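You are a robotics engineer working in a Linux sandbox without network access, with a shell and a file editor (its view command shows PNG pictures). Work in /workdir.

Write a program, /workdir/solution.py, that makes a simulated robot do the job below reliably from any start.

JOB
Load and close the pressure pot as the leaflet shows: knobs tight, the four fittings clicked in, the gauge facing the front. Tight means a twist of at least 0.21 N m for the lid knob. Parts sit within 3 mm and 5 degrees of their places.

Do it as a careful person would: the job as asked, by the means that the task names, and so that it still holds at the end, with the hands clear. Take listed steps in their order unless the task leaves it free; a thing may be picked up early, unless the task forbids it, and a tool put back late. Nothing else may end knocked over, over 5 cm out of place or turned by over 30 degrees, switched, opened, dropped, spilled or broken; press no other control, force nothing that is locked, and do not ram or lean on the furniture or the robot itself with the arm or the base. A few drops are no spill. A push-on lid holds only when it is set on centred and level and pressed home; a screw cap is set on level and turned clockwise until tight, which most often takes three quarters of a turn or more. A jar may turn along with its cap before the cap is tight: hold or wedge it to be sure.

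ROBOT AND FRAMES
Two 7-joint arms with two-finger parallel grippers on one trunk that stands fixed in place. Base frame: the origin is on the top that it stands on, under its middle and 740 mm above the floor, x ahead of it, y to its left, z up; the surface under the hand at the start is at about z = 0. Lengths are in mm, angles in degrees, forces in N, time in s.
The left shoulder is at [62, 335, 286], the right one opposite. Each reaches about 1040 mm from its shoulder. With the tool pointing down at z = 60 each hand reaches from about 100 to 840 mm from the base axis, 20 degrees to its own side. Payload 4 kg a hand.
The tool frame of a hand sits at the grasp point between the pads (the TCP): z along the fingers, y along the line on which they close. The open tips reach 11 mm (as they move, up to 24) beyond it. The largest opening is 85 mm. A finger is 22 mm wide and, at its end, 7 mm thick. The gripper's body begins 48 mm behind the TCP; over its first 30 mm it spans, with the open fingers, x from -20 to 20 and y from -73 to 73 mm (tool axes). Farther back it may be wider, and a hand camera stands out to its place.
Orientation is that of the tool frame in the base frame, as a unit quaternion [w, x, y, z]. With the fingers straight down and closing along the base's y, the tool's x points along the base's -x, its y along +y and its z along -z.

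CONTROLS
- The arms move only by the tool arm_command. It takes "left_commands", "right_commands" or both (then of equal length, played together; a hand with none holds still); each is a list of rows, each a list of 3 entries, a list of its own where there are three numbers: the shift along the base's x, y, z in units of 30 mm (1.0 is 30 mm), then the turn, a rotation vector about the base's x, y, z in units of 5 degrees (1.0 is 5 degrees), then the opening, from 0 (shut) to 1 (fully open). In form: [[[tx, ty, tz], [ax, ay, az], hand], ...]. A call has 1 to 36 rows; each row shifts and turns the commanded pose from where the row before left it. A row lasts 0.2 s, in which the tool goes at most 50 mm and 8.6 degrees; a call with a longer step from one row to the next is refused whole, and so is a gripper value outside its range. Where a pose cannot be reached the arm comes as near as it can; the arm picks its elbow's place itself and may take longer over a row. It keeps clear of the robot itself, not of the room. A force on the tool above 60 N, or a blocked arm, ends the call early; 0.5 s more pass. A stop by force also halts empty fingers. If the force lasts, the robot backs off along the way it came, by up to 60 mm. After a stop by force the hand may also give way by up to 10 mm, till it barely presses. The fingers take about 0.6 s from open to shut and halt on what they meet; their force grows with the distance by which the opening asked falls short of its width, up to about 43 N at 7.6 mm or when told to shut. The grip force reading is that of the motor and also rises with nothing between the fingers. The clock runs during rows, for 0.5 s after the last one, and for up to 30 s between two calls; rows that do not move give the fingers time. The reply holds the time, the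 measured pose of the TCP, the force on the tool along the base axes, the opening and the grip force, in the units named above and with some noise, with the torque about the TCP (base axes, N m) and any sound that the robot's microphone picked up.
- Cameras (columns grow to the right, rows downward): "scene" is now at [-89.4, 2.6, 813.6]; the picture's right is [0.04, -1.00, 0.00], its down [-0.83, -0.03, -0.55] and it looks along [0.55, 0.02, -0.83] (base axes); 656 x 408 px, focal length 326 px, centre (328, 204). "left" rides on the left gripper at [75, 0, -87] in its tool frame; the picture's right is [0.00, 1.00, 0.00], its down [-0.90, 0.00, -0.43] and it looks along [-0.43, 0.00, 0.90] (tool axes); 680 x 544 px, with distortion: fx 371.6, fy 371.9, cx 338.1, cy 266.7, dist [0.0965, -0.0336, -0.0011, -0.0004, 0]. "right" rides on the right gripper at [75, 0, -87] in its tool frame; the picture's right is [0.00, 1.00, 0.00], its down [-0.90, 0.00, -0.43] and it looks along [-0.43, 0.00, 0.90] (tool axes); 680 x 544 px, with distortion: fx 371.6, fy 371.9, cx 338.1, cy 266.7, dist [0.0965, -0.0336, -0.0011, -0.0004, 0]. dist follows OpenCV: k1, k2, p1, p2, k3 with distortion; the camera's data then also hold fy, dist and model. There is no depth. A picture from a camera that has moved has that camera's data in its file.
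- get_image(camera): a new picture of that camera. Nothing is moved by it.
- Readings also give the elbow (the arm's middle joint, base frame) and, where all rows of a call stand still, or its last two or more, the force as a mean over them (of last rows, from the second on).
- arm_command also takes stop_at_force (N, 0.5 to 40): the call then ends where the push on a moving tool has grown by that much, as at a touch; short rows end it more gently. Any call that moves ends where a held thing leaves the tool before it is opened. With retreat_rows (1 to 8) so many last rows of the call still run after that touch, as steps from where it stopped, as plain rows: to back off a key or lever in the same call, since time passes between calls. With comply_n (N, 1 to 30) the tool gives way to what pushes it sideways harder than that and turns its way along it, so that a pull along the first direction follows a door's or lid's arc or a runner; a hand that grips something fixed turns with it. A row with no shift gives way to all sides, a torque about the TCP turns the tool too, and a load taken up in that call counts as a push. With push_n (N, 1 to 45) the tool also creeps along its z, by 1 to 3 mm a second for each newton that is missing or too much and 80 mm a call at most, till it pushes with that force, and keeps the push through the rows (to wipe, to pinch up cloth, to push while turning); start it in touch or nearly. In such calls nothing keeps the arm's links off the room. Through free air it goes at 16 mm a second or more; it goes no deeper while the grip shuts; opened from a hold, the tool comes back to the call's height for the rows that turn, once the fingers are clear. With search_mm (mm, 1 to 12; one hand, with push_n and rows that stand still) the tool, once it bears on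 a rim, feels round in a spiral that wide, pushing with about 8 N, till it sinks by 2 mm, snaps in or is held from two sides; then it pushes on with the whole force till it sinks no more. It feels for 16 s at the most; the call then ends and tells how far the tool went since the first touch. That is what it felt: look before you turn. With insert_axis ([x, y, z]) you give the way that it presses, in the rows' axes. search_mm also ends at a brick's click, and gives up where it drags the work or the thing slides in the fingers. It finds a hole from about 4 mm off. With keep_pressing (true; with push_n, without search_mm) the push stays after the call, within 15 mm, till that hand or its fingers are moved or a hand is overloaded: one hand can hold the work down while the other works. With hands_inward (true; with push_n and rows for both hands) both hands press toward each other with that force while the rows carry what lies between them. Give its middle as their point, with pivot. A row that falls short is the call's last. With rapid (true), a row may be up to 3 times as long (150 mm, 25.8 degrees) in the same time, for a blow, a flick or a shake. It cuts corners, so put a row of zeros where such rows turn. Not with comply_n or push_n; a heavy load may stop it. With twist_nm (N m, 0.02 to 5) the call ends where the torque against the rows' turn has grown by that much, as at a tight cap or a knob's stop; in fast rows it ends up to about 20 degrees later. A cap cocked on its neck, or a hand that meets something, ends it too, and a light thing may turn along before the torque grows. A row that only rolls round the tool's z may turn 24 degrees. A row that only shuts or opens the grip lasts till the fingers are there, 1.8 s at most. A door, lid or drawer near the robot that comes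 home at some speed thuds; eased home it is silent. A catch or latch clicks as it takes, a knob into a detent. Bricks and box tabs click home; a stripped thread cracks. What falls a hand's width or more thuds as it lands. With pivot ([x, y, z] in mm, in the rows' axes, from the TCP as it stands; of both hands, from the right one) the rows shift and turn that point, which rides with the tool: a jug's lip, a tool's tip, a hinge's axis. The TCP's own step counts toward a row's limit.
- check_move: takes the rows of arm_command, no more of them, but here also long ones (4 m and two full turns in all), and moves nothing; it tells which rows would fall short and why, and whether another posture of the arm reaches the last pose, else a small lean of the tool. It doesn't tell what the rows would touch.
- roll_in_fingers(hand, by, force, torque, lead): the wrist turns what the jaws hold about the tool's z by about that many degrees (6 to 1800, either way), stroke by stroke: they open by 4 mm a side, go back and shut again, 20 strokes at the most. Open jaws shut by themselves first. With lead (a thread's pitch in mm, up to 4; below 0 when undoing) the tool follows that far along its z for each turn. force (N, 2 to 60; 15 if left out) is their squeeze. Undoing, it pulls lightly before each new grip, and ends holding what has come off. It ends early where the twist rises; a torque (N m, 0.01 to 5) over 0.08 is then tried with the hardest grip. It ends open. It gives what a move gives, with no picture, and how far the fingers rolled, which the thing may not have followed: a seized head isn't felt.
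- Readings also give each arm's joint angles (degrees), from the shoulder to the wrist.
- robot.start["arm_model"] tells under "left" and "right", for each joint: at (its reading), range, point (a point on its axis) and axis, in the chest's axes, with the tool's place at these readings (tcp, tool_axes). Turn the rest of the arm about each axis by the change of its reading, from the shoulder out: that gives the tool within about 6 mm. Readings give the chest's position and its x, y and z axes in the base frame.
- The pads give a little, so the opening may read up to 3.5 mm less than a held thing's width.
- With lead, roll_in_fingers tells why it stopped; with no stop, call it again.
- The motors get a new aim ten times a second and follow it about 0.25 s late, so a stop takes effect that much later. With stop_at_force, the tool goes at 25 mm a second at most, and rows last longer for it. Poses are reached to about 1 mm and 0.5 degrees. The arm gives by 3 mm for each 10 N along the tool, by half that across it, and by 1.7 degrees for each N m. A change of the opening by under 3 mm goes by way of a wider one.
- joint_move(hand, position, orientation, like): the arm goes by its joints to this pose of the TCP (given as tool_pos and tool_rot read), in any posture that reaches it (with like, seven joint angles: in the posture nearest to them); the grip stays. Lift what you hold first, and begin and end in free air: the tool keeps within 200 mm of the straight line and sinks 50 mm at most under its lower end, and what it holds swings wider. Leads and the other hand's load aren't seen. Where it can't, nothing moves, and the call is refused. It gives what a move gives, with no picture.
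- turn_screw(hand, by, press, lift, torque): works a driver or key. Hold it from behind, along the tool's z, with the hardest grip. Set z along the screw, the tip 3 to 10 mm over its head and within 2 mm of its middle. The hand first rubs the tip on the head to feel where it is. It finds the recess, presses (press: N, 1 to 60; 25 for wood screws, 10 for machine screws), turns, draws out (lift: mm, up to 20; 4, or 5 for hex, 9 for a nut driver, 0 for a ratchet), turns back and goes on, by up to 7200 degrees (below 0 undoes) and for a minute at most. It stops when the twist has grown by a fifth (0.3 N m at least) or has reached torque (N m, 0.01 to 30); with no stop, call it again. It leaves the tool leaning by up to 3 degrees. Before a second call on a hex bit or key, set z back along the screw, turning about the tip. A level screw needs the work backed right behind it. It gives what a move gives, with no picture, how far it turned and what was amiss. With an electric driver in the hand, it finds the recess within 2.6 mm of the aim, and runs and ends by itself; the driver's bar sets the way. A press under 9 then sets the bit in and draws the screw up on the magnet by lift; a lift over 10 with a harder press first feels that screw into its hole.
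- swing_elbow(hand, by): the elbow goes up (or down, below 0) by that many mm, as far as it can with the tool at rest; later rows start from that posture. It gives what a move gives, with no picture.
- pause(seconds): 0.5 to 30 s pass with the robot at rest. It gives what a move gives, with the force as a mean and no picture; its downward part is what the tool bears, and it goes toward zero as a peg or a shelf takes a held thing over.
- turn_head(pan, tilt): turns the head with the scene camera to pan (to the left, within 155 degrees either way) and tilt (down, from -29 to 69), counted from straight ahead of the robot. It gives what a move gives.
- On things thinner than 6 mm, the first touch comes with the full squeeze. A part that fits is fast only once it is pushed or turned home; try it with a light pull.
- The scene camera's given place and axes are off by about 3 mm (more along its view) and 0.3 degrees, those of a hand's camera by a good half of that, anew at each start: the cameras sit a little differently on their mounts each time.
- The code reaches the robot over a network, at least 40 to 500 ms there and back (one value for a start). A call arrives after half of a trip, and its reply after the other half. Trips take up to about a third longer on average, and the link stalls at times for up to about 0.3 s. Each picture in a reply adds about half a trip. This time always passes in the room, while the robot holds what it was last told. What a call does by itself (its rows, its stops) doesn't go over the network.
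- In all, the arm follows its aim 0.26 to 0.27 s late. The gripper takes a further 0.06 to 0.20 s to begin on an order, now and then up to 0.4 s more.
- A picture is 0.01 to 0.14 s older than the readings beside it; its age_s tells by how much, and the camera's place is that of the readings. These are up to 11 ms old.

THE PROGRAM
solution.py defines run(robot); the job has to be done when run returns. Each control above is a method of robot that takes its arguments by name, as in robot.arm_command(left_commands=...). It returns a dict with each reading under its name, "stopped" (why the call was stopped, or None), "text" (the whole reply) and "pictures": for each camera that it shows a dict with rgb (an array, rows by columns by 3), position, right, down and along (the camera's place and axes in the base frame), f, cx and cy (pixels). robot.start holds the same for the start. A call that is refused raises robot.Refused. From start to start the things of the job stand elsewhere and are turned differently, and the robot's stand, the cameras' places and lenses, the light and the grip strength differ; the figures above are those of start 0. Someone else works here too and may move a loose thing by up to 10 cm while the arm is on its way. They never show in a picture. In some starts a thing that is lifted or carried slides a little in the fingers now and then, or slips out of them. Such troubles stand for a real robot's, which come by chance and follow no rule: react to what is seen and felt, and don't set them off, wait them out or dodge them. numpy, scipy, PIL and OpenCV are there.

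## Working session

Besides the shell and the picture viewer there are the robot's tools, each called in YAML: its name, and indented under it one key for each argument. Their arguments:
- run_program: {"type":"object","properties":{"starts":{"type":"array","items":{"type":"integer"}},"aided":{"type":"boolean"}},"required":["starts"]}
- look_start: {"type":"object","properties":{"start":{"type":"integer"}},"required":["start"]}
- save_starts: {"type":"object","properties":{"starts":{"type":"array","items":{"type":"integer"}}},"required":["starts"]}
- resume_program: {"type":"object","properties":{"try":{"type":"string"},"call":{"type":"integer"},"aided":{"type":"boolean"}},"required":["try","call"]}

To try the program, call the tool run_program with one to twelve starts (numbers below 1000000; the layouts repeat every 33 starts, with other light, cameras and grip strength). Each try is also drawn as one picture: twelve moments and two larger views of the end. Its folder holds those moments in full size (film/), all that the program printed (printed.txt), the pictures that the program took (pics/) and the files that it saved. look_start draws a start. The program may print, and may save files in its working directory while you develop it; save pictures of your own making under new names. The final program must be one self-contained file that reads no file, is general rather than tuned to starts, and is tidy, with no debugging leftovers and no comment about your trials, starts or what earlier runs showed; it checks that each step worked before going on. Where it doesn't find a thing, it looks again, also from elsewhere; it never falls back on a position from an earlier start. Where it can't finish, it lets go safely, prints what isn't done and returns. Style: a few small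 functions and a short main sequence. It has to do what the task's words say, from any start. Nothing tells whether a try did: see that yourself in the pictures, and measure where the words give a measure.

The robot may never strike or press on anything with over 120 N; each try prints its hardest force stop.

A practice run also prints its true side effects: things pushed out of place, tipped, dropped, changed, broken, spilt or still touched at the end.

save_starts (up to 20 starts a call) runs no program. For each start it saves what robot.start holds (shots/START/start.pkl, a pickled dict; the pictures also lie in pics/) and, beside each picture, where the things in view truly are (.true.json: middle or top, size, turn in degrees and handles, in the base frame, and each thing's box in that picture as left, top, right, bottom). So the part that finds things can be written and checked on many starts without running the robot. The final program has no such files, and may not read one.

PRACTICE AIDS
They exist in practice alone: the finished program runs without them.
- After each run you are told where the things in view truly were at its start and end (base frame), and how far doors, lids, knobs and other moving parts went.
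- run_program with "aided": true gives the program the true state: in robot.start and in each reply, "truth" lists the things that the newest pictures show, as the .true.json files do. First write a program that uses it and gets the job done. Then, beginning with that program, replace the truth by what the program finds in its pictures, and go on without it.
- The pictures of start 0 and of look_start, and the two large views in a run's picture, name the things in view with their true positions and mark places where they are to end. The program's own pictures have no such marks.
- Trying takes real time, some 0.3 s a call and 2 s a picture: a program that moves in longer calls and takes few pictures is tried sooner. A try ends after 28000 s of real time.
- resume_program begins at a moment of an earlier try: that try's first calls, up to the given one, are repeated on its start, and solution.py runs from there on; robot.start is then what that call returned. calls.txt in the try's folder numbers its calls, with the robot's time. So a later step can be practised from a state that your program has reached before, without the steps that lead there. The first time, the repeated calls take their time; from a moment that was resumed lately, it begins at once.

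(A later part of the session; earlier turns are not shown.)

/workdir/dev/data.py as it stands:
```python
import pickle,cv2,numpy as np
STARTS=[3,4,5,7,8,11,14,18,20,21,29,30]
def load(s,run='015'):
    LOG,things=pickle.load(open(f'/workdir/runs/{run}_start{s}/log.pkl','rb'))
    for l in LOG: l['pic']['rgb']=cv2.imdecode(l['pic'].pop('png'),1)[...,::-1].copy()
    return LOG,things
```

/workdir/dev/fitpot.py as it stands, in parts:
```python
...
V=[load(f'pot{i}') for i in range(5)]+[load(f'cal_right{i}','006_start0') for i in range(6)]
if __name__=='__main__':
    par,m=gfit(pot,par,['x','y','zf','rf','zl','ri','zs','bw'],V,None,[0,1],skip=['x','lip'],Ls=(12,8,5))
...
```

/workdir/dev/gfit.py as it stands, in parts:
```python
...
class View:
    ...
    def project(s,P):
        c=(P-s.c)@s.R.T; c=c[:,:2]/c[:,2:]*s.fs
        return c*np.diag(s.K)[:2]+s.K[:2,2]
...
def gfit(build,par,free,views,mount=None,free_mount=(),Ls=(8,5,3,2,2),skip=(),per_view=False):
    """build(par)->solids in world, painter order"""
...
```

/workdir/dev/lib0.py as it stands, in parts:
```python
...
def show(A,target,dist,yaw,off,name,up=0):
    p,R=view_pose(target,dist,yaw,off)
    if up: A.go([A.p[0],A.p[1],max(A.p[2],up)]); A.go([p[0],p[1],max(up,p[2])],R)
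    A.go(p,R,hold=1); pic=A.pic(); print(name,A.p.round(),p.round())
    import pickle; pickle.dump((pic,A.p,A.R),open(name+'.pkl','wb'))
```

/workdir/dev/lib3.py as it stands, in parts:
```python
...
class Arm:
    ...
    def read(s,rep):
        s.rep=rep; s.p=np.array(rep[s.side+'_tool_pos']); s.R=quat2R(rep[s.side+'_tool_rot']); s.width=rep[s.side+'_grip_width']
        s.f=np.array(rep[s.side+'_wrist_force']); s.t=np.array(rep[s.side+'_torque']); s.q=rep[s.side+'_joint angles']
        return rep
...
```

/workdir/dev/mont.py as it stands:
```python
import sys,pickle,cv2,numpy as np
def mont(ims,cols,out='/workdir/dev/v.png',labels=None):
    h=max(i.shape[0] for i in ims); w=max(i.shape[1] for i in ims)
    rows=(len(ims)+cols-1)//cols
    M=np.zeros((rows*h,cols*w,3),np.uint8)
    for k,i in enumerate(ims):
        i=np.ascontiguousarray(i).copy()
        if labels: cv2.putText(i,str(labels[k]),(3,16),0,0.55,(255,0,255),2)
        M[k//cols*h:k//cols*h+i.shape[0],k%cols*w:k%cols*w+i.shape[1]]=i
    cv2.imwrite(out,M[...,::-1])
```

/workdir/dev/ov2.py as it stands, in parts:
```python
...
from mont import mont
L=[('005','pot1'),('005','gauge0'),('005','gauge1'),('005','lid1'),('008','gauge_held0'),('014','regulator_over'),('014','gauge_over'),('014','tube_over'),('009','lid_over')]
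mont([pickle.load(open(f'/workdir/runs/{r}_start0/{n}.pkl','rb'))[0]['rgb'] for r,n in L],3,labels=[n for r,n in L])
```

View /workdir/dev/v.png

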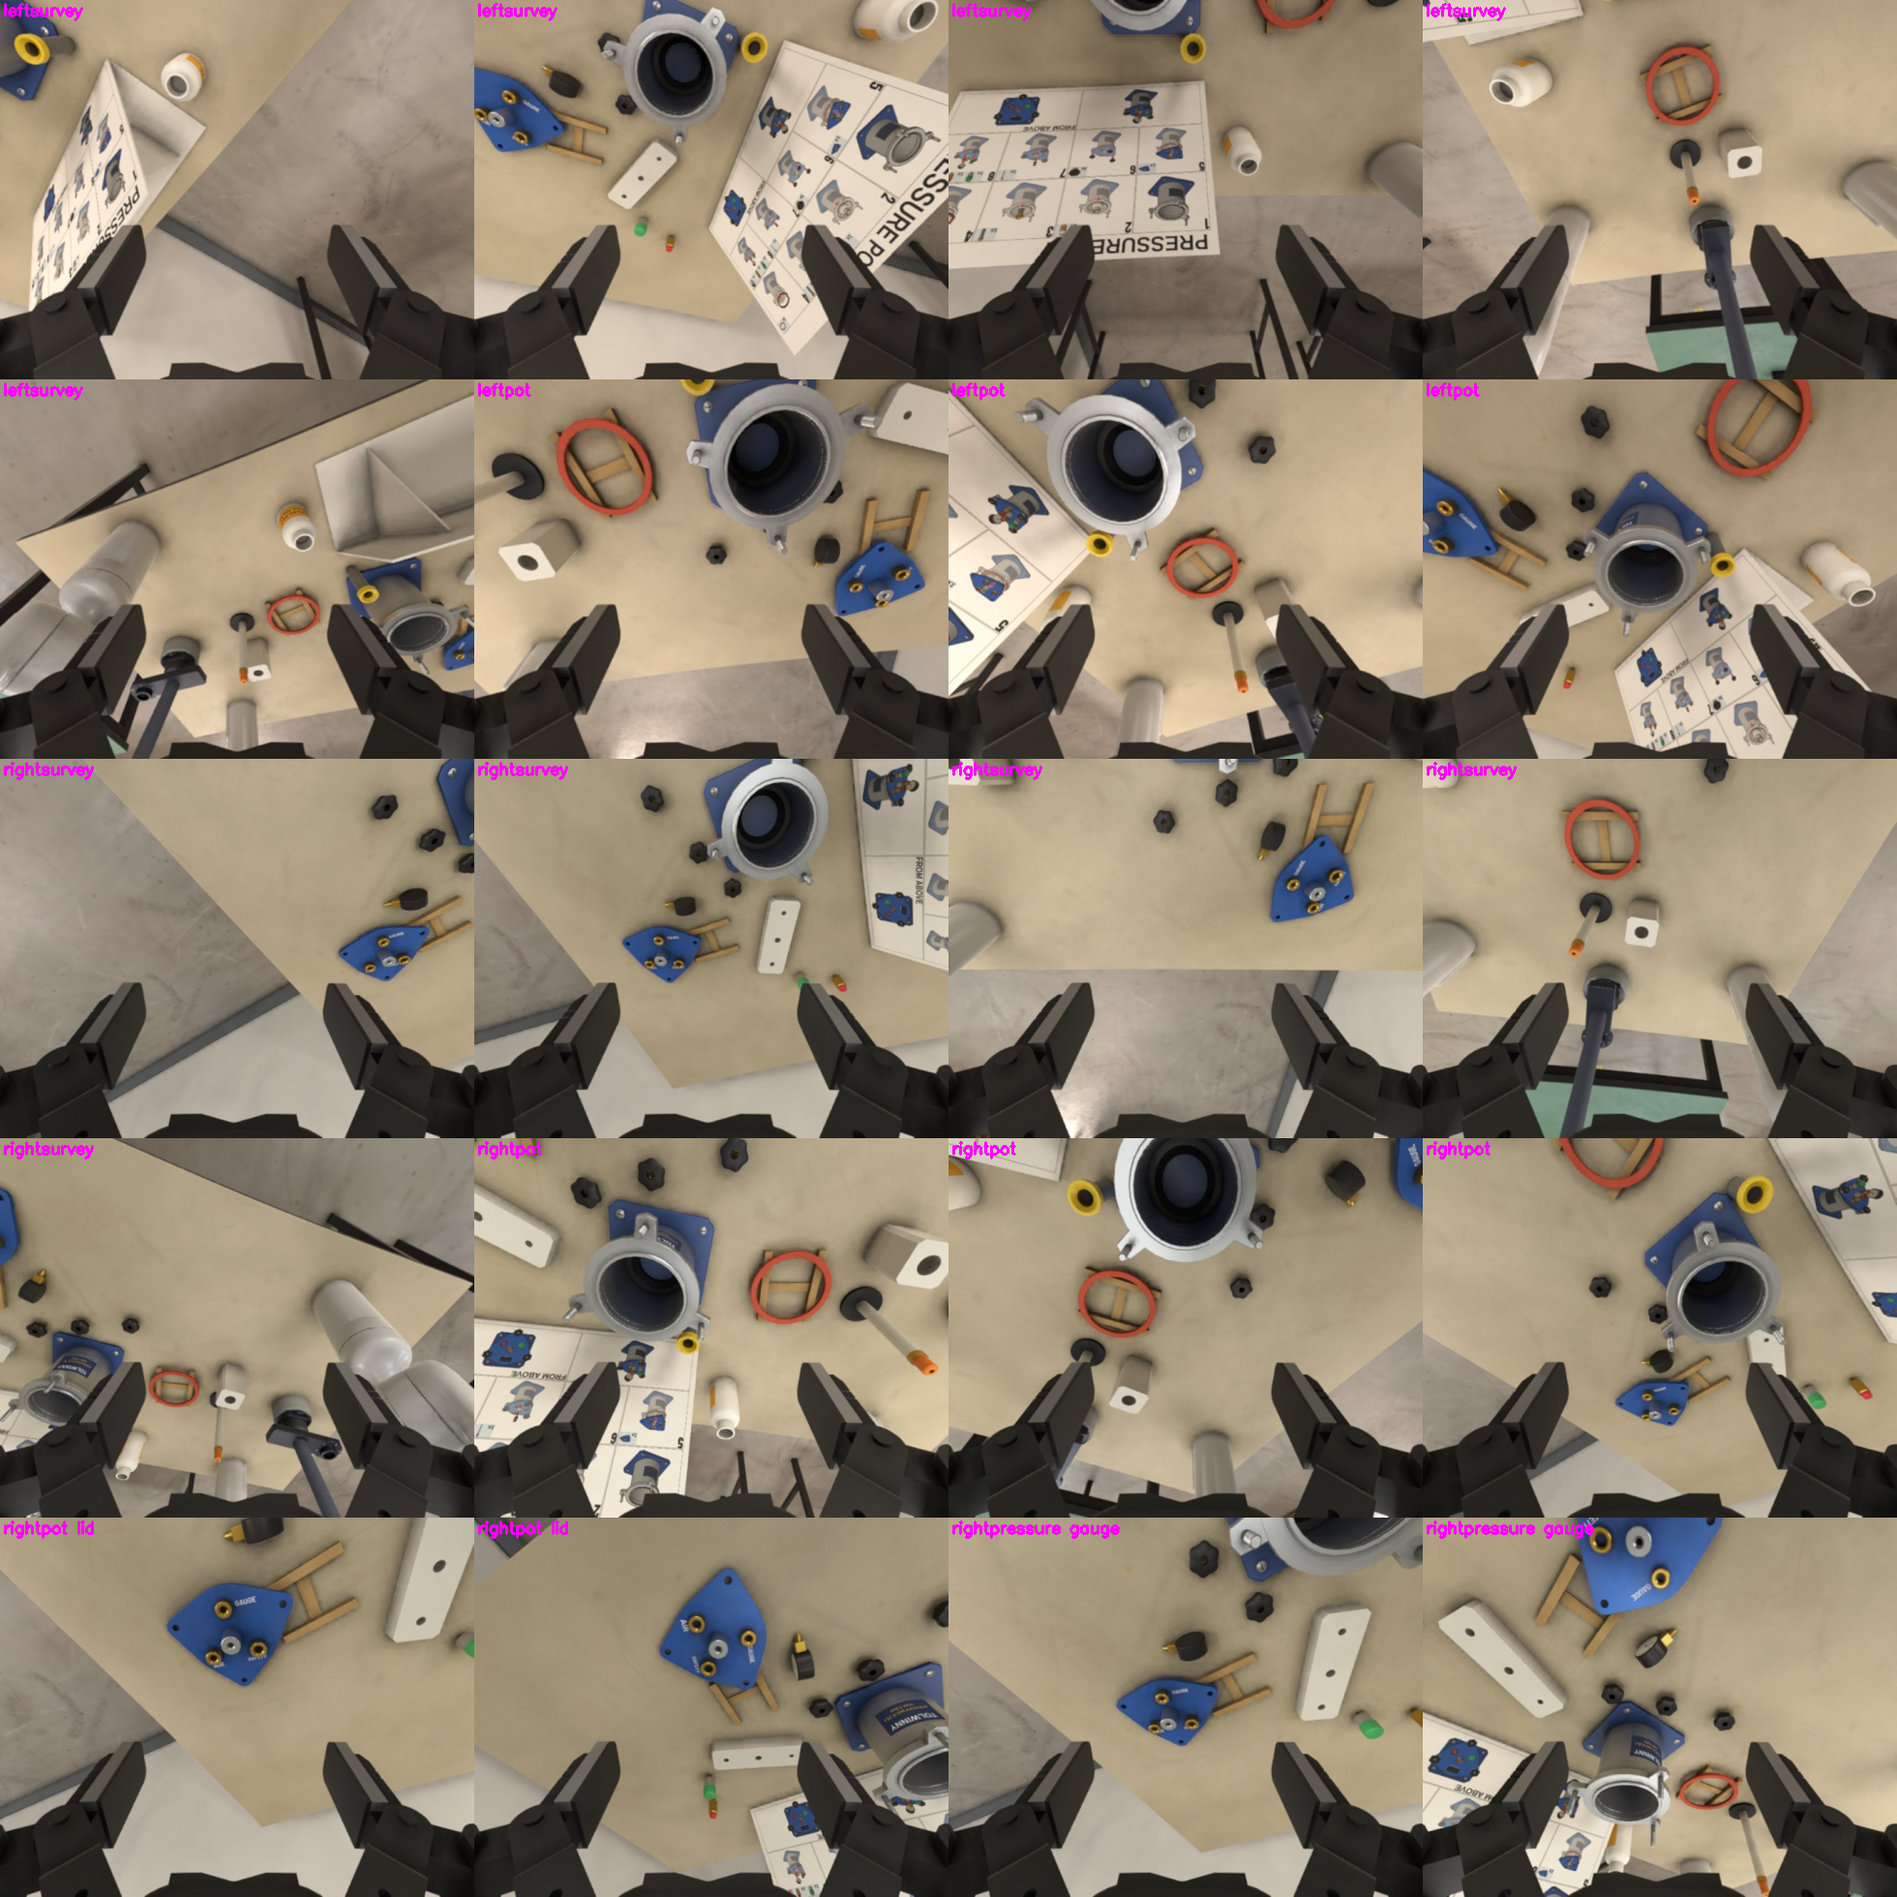

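```bash
mkdir -p /workdir/src; cd /workdir/src; cat > a_geometry.py <<'E'
"""Loads and closes the pressure pot. Lengths in mm, angles in degrees, poses as 4x4 matrices in the base frame."""
import itertools
from dataclasses import dataclass, field

import cv2
import numpy as np
from scipy.optimize import least_squares
from scipy.spatial import ConvexHull
from scipy.spatial.transform import Rotation

inv, norm = np.linalg.inv, np.linalg.norm


# ---------------------------------------------------------------- poses

def shift(x=0.0, y=0.0, z=0.0):
    T = np.eye(4)
    T[:3, 3] = x, y, z
    return T


def turn(axis, angle):
    i, j = {'x': (1, 2), 'y': (2, 0), 'z': (0, 1)}[axis]
    T = np.eye(4)
    T[i, i] = T[j, j] = np.cos(np.radians(angle))
    T[j, i] = np.sin(np.radians(angle))
    T[i, j] = -T[j, i]
    return T


def motion(step):
    """The pose for a shift (first three numbers) and a rotation vector (last three)."""
    T = shift(*step[:3])
    T[:3, :3] = cv2.Rodrigues(np.radians(np.asarray(step[3:], float)))[0]
    return T


def difference(a, b):
    """The shift and the rotation vector, in base axes, that take pose a to pose b."""
    return np.r_[b[:3, 3] - a[:3, 3], Rotation.from_matrix(b[:3, :3] @ a[:3, :3].T).as_rotvec(degrees=True)]


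def nudged(T, step):
    """Pose T shifted and turned about its own origin, in base axes."""
    return shift(*T[:3, 3]) @ motion(step) @ shift(*-T[:3, 3]) @ T


def apply(T, points):
    return np.asarray(points, float) @ T[:3, :3].T + T[:3, 3]


def heading(vector):
    return np.degrees(np.arctan2(vector[1], vector[0]))


def angle_between(a, b):
    return np.degrees(np.arccos(np.clip(a @ b / norm(a) / norm(b), -1, 1)))


E
cat > b_shapes.py <<'E'
# ---------------------------------------------------------------- shapes

@dataclass(eq=False)
class Solid:
    """A convex piece of a thing, with the colours it may show. A flat marking is seen only from the side it faces."""
    colours: str
    points: np.ndarray
    facing: np.ndarray = None

    def placed(self, T):
        return Solid(self.colours, apply(T, self.points), None if self.facing is None else T[:3, :3] @ self.facing)


def circle(r, at=(0, 0), n=32):
    a = np.linspace(0, 2 * np.pi, n, endpoint=False)
    return np.c_[r * np.cos(a), r * np.sin(a)] + at


def rectangle(a, b, chamfer=0):
    return [(i * x, j * y) for i in (-1, 1) for j in (-1, 1) for x, y in ((a, b - chamfer), (a - chamfer, b))]


def prism(colours, outline, *heights):
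    return Solid(colours, np.array([(x, y, z) for z in heights for x, y in outline], float))


def lathe(colours, *profile, at=(0, 0)):
    return Solid(colours, np.array([(x, y, z) for z, r in profile for x, y in circle(r, at)]))


def rod(colours, r, bottom, top, at=(0, 0)):
    return lathe(colours, (bottom, r), (top, r), at=at)


def disc(colours, r, z, at=(0, 0)):
    return Solid(colours, lathe(colours, (z, r), at=at).points, np.array([0.0, 0.0, 1.0]))


STUDS = [78 * turn('z', a)[:2, 0] for a in (180, 70, -70)]
SOCKETS = {'regulator': (-23, 32.8), 'valve': (-23, -32.8), 'gauge': (40, 0)}
DIAL = shift(z=46) @ turn('y', -90)
LOBES = circle(16.5 + 1.5 * np.cos(np.linspace(0, 12 * np.pi, 48, endpoint=False)), n=48)

# The pot's and the lid's front, and the gauge's face, look along their own -x.
SHAPES = {
    'pot': [prism('blue', rectangle(75, 75, 10), 0, 8), rod('', 52, 8, 118)]
           + [prism('grey white', [(60, -14), (60, 14), (87, 10), (87, -10)], 116, 128).placed(turn('z', heading(s)))
              for s in STUDS]
           + [rod('grey white', 65.6, 118, 128), rod('grey white', 52, 128, 131.5), disc('black blue', 48, 131.5)]
           + [rod('grey white black', 4, 128, 160.5, s) for s in STUDS],
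    'leaflet': [prism('white grey', rectangle(2, 210), 0, 292).placed(turn('y', 25.5)),
                prism('', rectangle(70, 210), 0, 3).placed(shift(115))],
    'stand': [rod('black', 32, 0, 6), rod('', 8, 6, 140)],
    'block': [prism('', rectangle(28, 28, 5), 0, 85), Solid('white', prism('', rectangle(28, 28, 5), 86).points),
              disc('', 12.5, 86)],
    'rack': [prism('', rectangle(88, 28, 7), 0, 24), Solid('white', prism('', rectangle(88, 28, 7), 25).points)],
    'bottle': [rod('white grey', 28, 0, 18), rod('white grey orange yellow brass', 28, 18, 66),
               lathe('white grey', (66, 28), (81, 28), (95, 16)), rod('white grey', 16, 95, 113), disc('', 13, 113)],
    'strainer': [rod('grey black', 11.5, 0, 83), rod('yellow', 17, 83, 95), disc('', 9, 95)],
    'seal': [prism('red', [r * turn('z', a + b)[:2, 0] for r in (53, 63) for b in (0, 7.5, 15)], 0, 7)
             for a in range(0, 360, 15)],
    'lid': [prism('blue', np.vstack([circle(66, n=48)] + [circle(13, s) for s in STUDS]), 0, 8)]
           + [disc('', 5, 8, s) for s in STUDS]
           + [rod('brass yellow black', r, 8, 22, at) for r, at in zip((10.5, 11, 10), SOCKETS.values())]
           + [rod('grey white', 13, 8, 38)],
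    'knob': [rod('brass black', 9, 0, 9),
             Solid('black', np.vstack([prism('', s * LOBES, z).points for z, s in ((9, .85), (11, 1), (20, 1), (23, .85))]))],
    'tube': [rod('', 3, 0, 128), rod('brass', 9.5, 128, 136), rod('orange', 8, 136, 156)],
    'regulator': [rod('brass', 4.5, 0, 12), rod('grey', 11, 12, 32), rod('green', 13, 32, 52)],
    'valve': [rod('brass', 5.5, 0, 12), rod('brass', 10, 12, 40), rod('red', 7.7, 40, 48)],
    'gauge': [rod('brass', 3.5, 0, 12), prism('brass', rectangle(7, 7), 12, 25),
              rod('black', 21.5, -11, 11).placed(DIAL), disc('white grey', 18.5, 11).placed(DIAL)],
}


E
cd ../dev; cat > col.py <<'E'
import sys; exec(open('../src/a_geometry.py').read()); exec(open('../src/b_shapes.py').read())
from data import *; from mont import mont
import gfit
NAMES={'sealant bottle':'bottle','neck strainer':'strainer','lid seal':'seal','pot lid':'lid','lid knob':'knob','dip tube':'tube','pressure gauge':'gauge','safety valve':'valve','air regulator':'regulator','strainer rack':'block','fittings rack':'rack','tube stand':'stand','leaflet':'leaflet'}
def tpose(t):
    n=NAMES.get(t['name']); c=t['centre']
    if n is None or t['tilt']>1: return None
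    T=shift(c[0],c[1],t['foot_top_z'][0])@turn('z',t['yaw']+(0 if n=='rack' else 90))
    if n=='lid': T=T@shift(13)
    if n=='leaflet': T=T@shift(-96)
    return n,T
def label(v,things):
    lab=np.zeros(v.rgb.shape[:2],np.uint8); names=['']
    for n,T in sorted(things,key=lambda x:-norm(apply(x[1],SHAPES[x[0]][-1].points.mean(0))-v.c)):
        cam=apply(inv(T),v.c)
        for k,s in sorted(enumerate(SHAPES[n]),key=lambda s:-abs(s[1].points[:,2].mean()-cam[2])):
            if s.facing is not None and (cam-s.points[0])@s.facing<0: continue
            P=apply(T,s.points)
            if ((P-v.c)@v.R[2]).min()<30: continue
            nm=f'{n}{0 if n=="seal" else k}:{s.colours}'
            if nm not in names: names.append(nm)
            cv2.fillConvexPoly(lab,np.round(cv2.convexHull(v.project(P).astype(np.float32))*16).astype(np.int32),names.index(nm),8,4)
    return lab,names
if __name__=='__main__':
    ims=[]
    for s,i in ((8,6),(8,7),(4,12),(4,14),(20,16),(7,3)):
        LOG,th=load(s); v=gfit.View(LOG[i]['pic']); things=[x for x in map(tpose,th) if x]
        lab,names=label(v,things); big=cv2.resize(v.rgb,None,fx=1,fy=1)
        e=(lab!=np.roll(lab,1,0))|(lab!=np.roll(lab,1,1)); big[e]=(big[e]*.4+np.array([255,0,255])*.6)
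        ims.append(big)
    mont(ims,3)
E
python3 col.py
```

```text
(no output)
```

View /workdir/dev/v.png

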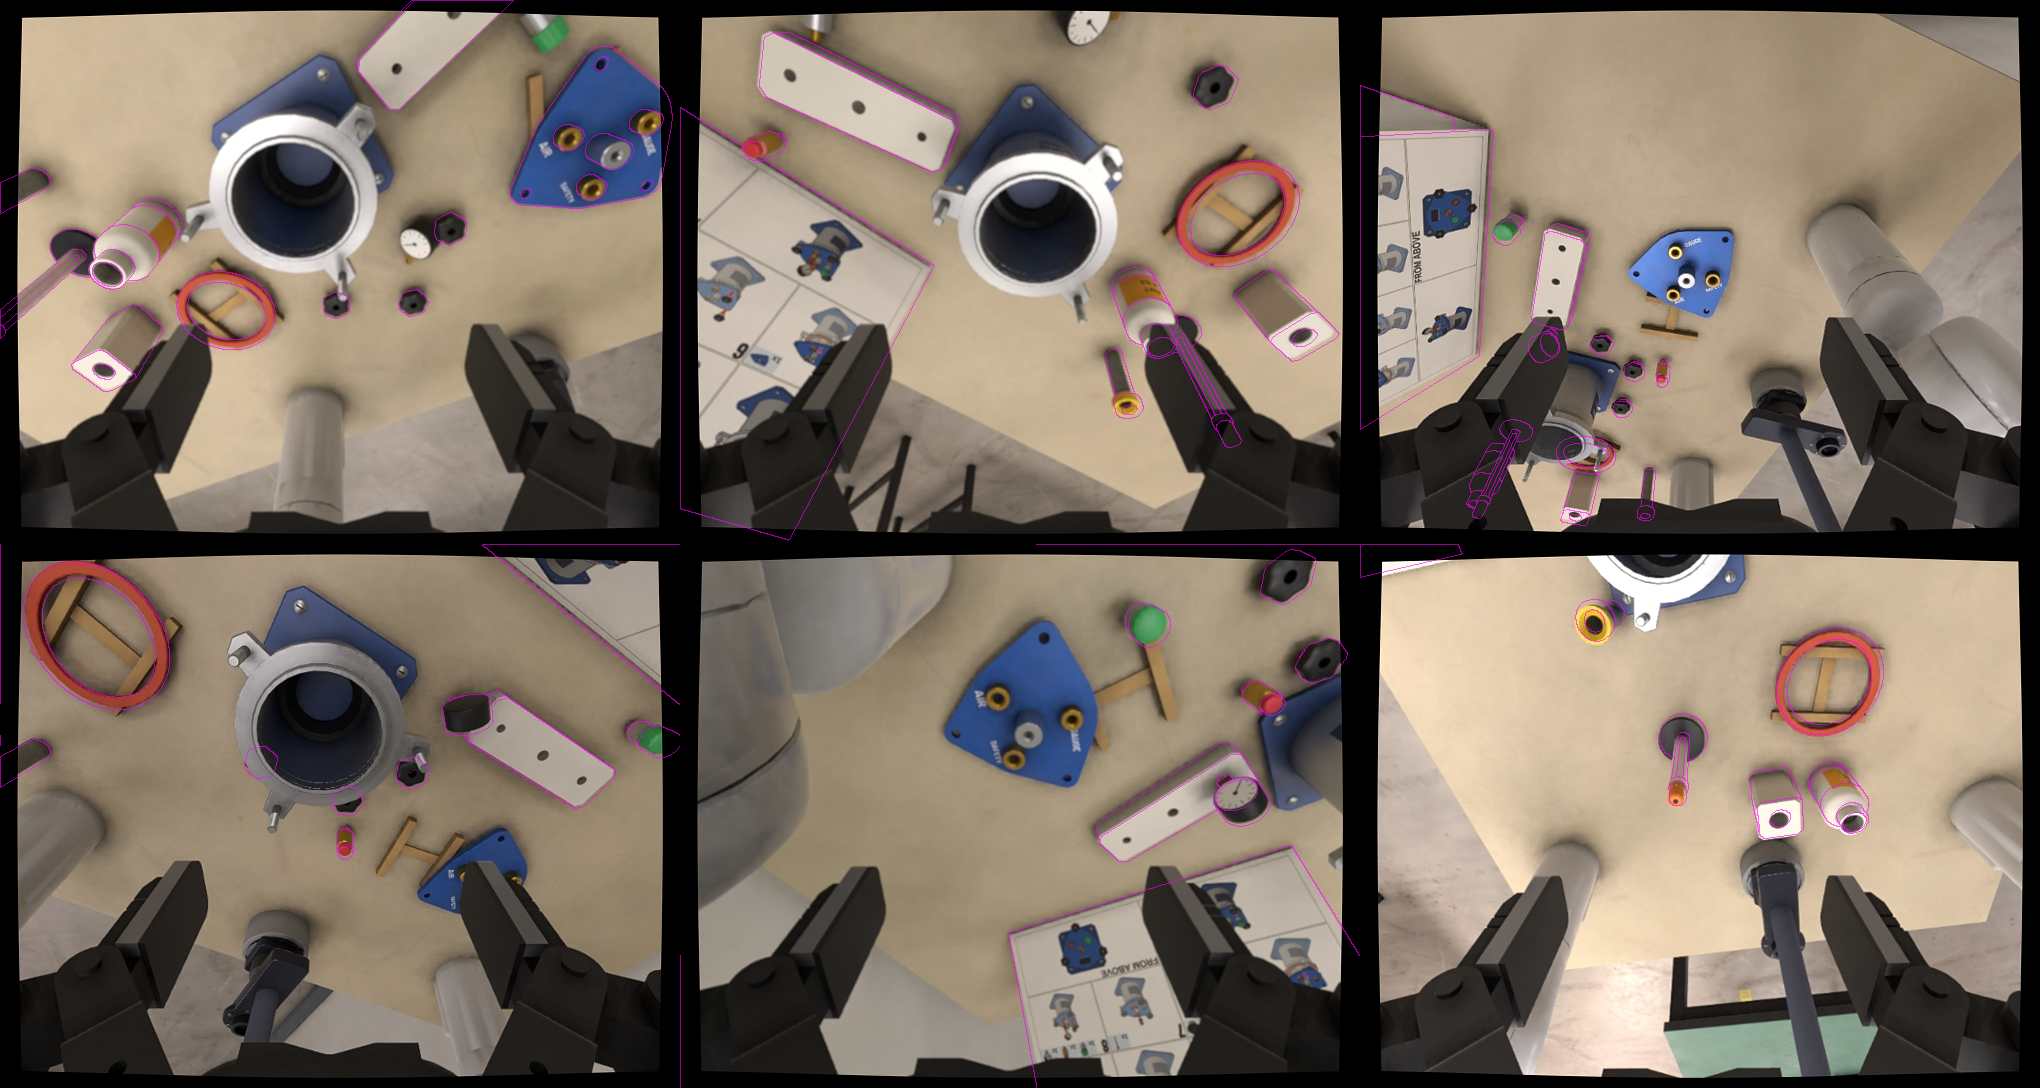

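```bash
cd /workdir/dev; cat > col2.py <<'E'
from col import *
from collections import defaultdict
def table_colour(rgb):
    px=rgb[::6,::6].reshape(-1,3).astype(np.float32)+1
    px=px[(px.min(1)>45)&(px.max(1)<254)]
    c=np.log(px[:,:2]/px[:,1:])   # r/g, g/b
    k=(c[:,0]>-.03)&(c[:,0]<.25)&(c[:,1]>.1)&(c[:,1]<.42)
    top=np.percentile(c[k,1],85); k&=abs(c[:,1]-top)<.045
    return np.median(px[k],0),k.mean()
if __name__=='__main__':
  D=defaultdict(list); rng=np.random.default_rng(0); TC=[]
  for s in STARTS:
    LOG,th=load(s); things=[x for x in map(tpose,th) if x]; row=[]
    for l in LOG:
        v=gfit.View(l['pic']); tc,fr=table_colour(l['pic']['rgb']); row.append((l['side'][0],tc,fr))
        lab,names=label(v,things); ok=np.zeros_like(lab); ok[25:310,25:-25]=1
        core=(cv2.erode(lab,np.ones((3,3)))==cv2.dilate(lab,np.ones((3,3))))&(ok>0)
        for k,nm in enumerate(names):
            px=v.rgb[core&(lab==k)]
            if len(px)>5: D[nm].append(px[rng.integers(len(px),size=60 if k else 600)]/tc)
    for side in 'lr':
        c=np.array([np.log(t[:2]/t[1:]) for a,t,f in row if a==side]); print(s,side,np.median(c,0).round(2),'dev',np.abs(c-np.median(c,0)).max(0).round(2),'G',np.round([min(t[1] for a,t,f in row if a==side),max(t[1] for a,t,f in row if a==side)]),round(min(f for a,t,f in row),2))
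  D={k:np.vstack(v) for k,v in D.items()}; pickle.dump(D,open('col.pkl','wb'))
  for k in sorted(D):
    x=np.log(D[k]*[200,182,145]+8); f=np.c_[x.mean(1),x[:,0]-x[:,1],x[:,1]-x[:,2]]
    print(f'{k:42s}',len(x),*[np.percentile(f[:,i],[10,25,50,75,90]).round(2) for i in range(3)])
E
python3 col2.py
```

```text
3 l [0.02 0.12] dev [0.   0.01] G [158. 189.] 0.39
3 r [0.07 0.18] dev [0.   0.02] G [150. 172.] 0.39
4 l [0.13 0.21] dev [0.01 0.02] G [153. 191.] 0.33
4 r [0.12 0.2 ] dev [0.01 0.03] G [131. 152.] 0.33
5 l [0.08 0.18] dev [0.01 0.02] G [146. 176.] 0.35
5 r [0.07 0.2 ] dev [0.01 0.02] G [144. 173.] 0.35
7 l [0.11 0.17] dev [0.01 0.01] G [166. 204.] 0.3
7 r [0.1  0.17] dev [0.01 0.01] G [139. 173.] 0.3
8 l [0.11 0.19] dev [0.   0.01] G [158. 187.] 0.38
8 r [0.09 0.18] dev [0.01 0.02] G [140. 168.] 0.38
11 l [0.13 0.18] dev [0.   0.01] G [179. 203.] 0.24
11 r [0.18 0.2 ] dev [0.   0.01] G [182. 205.] 0.24
14 l [0.11 0.19] dev [0.01 0.03] G [123. 173.] 0.36
14 r [0.13 0.22] dev [0.01 0.03] G [120. 146.] 0.36
18 l [0.12 0.21] dev [0.01 0.01] G [130. 173.] 0.25
18 r [0.09 0.2 ] dev [0.01 0.01] G [143. 171.] 0.25
20 l [0.11 0.19] dev [0.   0.03] G [139. 178.] 0.38
20 r [0.1 0.2] dev [0.01 0.02] G [124. 168.] 0.38
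21 l [0.1  0.18] dev [0.01 0.02] G [149. 182.] 0.38
21 r [0.1  0.19] dev [0.01 0.03] G [135. 169.] 0.38
29 l [0.09 0.17] dev [0.01 0.01] G [167. 198.] 0.34
29 r [0.13 0.21] dev [0.01 0.02] G [172. 199.] 0.34
30 l [0.12 0.21] dev [0.01 0.02] G [156. 175.] 0.27
30 r [0.13 0.24] dev [0.01 0.03] G [133. 154.] 0.27
                                           165000 [4.69 5.06 5.18 5.24 5.29] [0.01 0.08 0.09 0.09 0.1 ] [0.04 0.19 0.21 0.22 0.23]
block0:                                    4260 [4.46 4.65 4.81 4.92 5.07] [0.07 0.09 0.11 0.13 0.15] [0.18 0.2  0.22 0.23 0.24]
block1:white                               2820 [5.4  5.43 5.47 5.53 5.58] [-0.02  0.02  0.03  0.04  0.04] [0.09 0.1  0.11 0.11 0.12]
block2:                                    2460 [4.1  4.23 4.34 4.5  5.06] [0.03 0.05 0.06 0.08 0.09] [0.12 0.16 0.18 0.19 0.21]
bottle0:white grey                         6300 [4.42 4.57 4.78 4.98 5.18] [0.01 0.06 0.08 0.1  0.13] [0.05 0.15 0.18 0.22 0.25]
bottle1:white grey orange yellow brass     6720 [4.3  4.46 4.65 4.99 5.31] [0.05 0.08 0.32 0.37 0.39] [0.13 0.19 0.77 1.02 1.13]
bottle2:white grey                         6180 [4.99 5.14 5.29 5.41 5.49] [0.03 0.04 0.04 0.06 0.08] [0.09 0.11 0.12 0.15 0.18]
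bottle3:white grey                         5040 [4.84 4.98 5.16 5.36 5.49] [0.02 0.04 0.05 0.06 0.07] [0.09 0.11 0.13 0.15 0.17]
bottle4:                                   4320 [4.11 4.31 4.53 4.74 4.98] [0.03 0.04 0.05 0.06 0.07] [0.09 0.11 0.14 0.16 0.17]
gauge0:brass                               540 [3.76 3.92 4.27 4.76 5.17] [0.04 0.06 0.21 0.3  0.33] [0.12 0.12 0.55 0.85 1.1 ]
gauge1:brass                               960 [3.9  4.06 4.19 4.3  4.57] [0.02 0.17 0.25 0.28 0.31] [0.07 0.38 0.68 0.87 0.98]
gauge2:black                               6780 [3.68 3.83 3.99 4.31 4.77] [0.01 0.03 0.04 0.07 0.09] [0.01 0.04 0.06 0.12 0.19]
gauge3:white grey                          3120 [4.44 4.91 5.12 5.21 5.26] [0.02 0.03 0.04 0.05 0.07] [0.07 0.09 0.11 0.13 0.15]
knob1:black                                10740 [3.68 3.88 4.09 4.32 4.68] [0.   0.02 0.04 0.07 0.1 ] [0.01 0.03 0.05 0.11 0.2 ]
leaflet0:white grey                        9300 [4.58 5.11 5.3  5.39 5.45] [-0.    0.04  0.04  0.05  0.06] [0.03 0.09 0.1  0.11 0.13]
leaflet1:                                  5700 [5.02 5.22 5.37 5.44 5.48] [0.03 0.04 0.04 0.05 0.05] [0.08 0.09 0.11 0.12 0.13]
lid0:blue                                  960 [4.39 4.54 4.62 4.73 4.97] [-0.49 -0.46 -0.42 -0.36 -0.25] [-0.51 -0.5  -0.48 -0.45 -0.36]
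lid1:                                      720 [3.5  3.8  4.19 4.47 4.69] [-0.67 -0.5  -0.37 -0.13  0.02] [-0.69 -0.6  -0.46 -0.3  -0.01]
lid2:                                      840 [3.42 3.75 4.19 4.63 4.71] [-0.7  -0.46 -0.36 -0.25  0.01] [-0.7  -0.57 -0.45 -0.38 -0.06]
lid3:                                      600 [3.33 3.59 4.11 4.53 4.73] [-0.86 -0.67 -0.47 -0.32 -0.05] [-0.81 -0.67 -0.53 -0.44 -0.19]
lid4:brass yellow black                    840 [3.62 3.94 4.51 4.75 4.88] [-0.1   0.15  0.22  0.26  0.34] [-0.1   0.41  0.69  0.84  1.14]
lid5:brass yellow black                    660 [3.61 3.84 4.44 4.72 4.85] [-0.05  0.13  0.21  0.25  0.34] [-0.06  0.37  0.65  0.81  1.13]
lid6:brass yellow black                    720 [3.66 3.94 4.61 4.75 4.91] [-0.01  0.15  0.22  0.26  0.33] [0.13 0.44 0.69 0.85 1.09]
lid7:grey white                            780 [4.18 4.35 4.65 5.06 5.19] [-0.25 -0.18 -0.03  0.01  0.02] [-0.37 -0.32 -0.08  0.05  0.06]
rack0:                                     10860 [4.6  4.75 4.88 4.97 5.08] [0.03 0.05 0.06 0.07 0.08] [0.1  0.13 0.15 0.17 0.19]
rack1:white                                12420 [5.2  5.37 5.44 5.49 5.52] [0.02 0.03 0.04 0.04 0.04] [0.09 0.09 0.1  0.11 0.12]
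regulator0:brass                           480 [3.92 4.09 4.36 4.52 4.64] [0.08 0.12 0.16 0.21 0.25] [0.17 0.29 0.38 0.5  0.63]
regulator1:grey                            6240 [4.5  4.65 4.77 4.85 4.92] [-0.04  0.04  0.07  0.09  0.1 ] [0.11 0.17 0.2  0.22 0.27]
regulator2:green                           6360 [4.43 4.58 4.73 4.85 4.97] [-0.77 -0.73 -0.65 -0.51 -0.15] [0.32 0.46 0.54 0.58 0.6 ]
seal0:red                                  7200 [4.28 4.62 4.73 4.81 4.87] [0.42 0.73 0.78 0.8  0.83] [0.25 0.28 0.3  0.33 0.38]
stand0:black                               5040 [3.84 4.01 4.14 4.28 4.46] [0.01 0.02 0.03 0.05 0.09] [0.02 0.04 0.05 0.08 0.19]
stand1:                                    4440 [4.28 4.64 4.92 5.04 5.18] [0.05 0.06 0.07 0.09 0.09] [0.13 0.15 0.18 0.2  0.22]
strainer0:grey black                       3900 [4.17 4.33 4.46 4.63 5.15] [0.   0.03 0.06 0.08 0.09] [0.   0.07 0.19 0.21 0.23]
strainer1:yellow                           3420 [4.51 4.69 4.94 5.11 5.19] [0.12 0.15 0.18 0.2  0.22] [0.52 0.82 1.03 1.26 1.44]
strainer2:                                 3120 [3.33 3.51 3.77 4.56 4.79] [0.05 0.13 0.2  0.23 0.3 ] [0.17 0.43 1.04 1.39 1.71]
tube0:                                     4260 [4.73 4.83 4.94 5.04 5.14] [0.06 0.07 0.08 0.09 0.1 ] [0.15 0.17 0.19 0.21 0.22]
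tube1:brass                                2400 [4.34 4.41 4.55 4.81 5.06] [0.1  0.18 0.29 0.33 0.37] [0.23 0.4  0.73 0.88 1.  ]
tube2:orange                               2280 [4.3  4.43 4.69 4.97 5.13] [0.22 0.4  0.53 0.61 0.63] [0.31 0.58 0.77 0.89 0.95]
valve0:brass                               660 [3.88 4.05 4.23 4.41 4.54] [0.11 0.17 0.26 0.29 0.31] [0.28 0.35 0.67 0.78 0.94]
valve1:brass                               7920 [4.32 4.42 4.51 4.66 4.95] [0.08 0.21 0.28 0.31 0.33] [0.11 0.44 0.69 0.87 1.  ]
valve2:red                                 7500 [4.44 4.62 4.74 4.88 5.07] [0.15 0.77 0.97 1.11 1.19] [-0.08 -0.06 -0.02  0.07  0.2 ]
```

```bash
cd /workdir/dev; cat > col3.py <<'E'
from col2 import *
COL=['hidden','blue','green','crimson','red','orange','yellow','brass','wood','black','white','grey','shade','table']
PAL=np.array([(0,0,0),(0,0,255),(0,255,0),(255,0,160),(255,0,0),(255,128,0),(255,255,0),(170,130,0),(110,60,20),(40,40,40),(255,255,255),(140,150,160),(150,135,110),(215,200,160)],np.uint8)
def classify(rgb,tc):
    r,g,b=np.log(cv2.GaussianBlur(rgb.astype(np.float32),(0,0),.7)*(np.array([200,182,145])/tc).astype(np.float32)+8).transpose(2,0,1)
    light,warm,gold=(r+g+b)/3,r-g,g-b
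    return np.select([(warm+gold<-.3)&(gold<-.1),(warm<-.17)&(gold>.15),(warm>.42)&(gold<.15),(warm>.42)&(gold<.47),warm>.42,(gold>.55)&(warm<.23),gold>.55,(gold>.3)&(warm>.13),light<4.4,(gold<.16)&(light>5.1),gold<.16,light<4.95],np.arange(1,13),13).astype(np.uint8)
ims=[]
for s,i in ((8,6),(3,14),(4,12),(20,16),(7,3),(11,10)):
    LOG,th=load(s); rgb=LOG[i]['pic']['rgb']; ims+=[rgb[:400],PAL[classify(rgb,table_colour(rgb)[0])][:400]]
mont([ims[i] for i in (0,2,4,1,3,5,6,8,10,7,9,11)],3)
E
python3 col3.py
```

```text
(no output)
```

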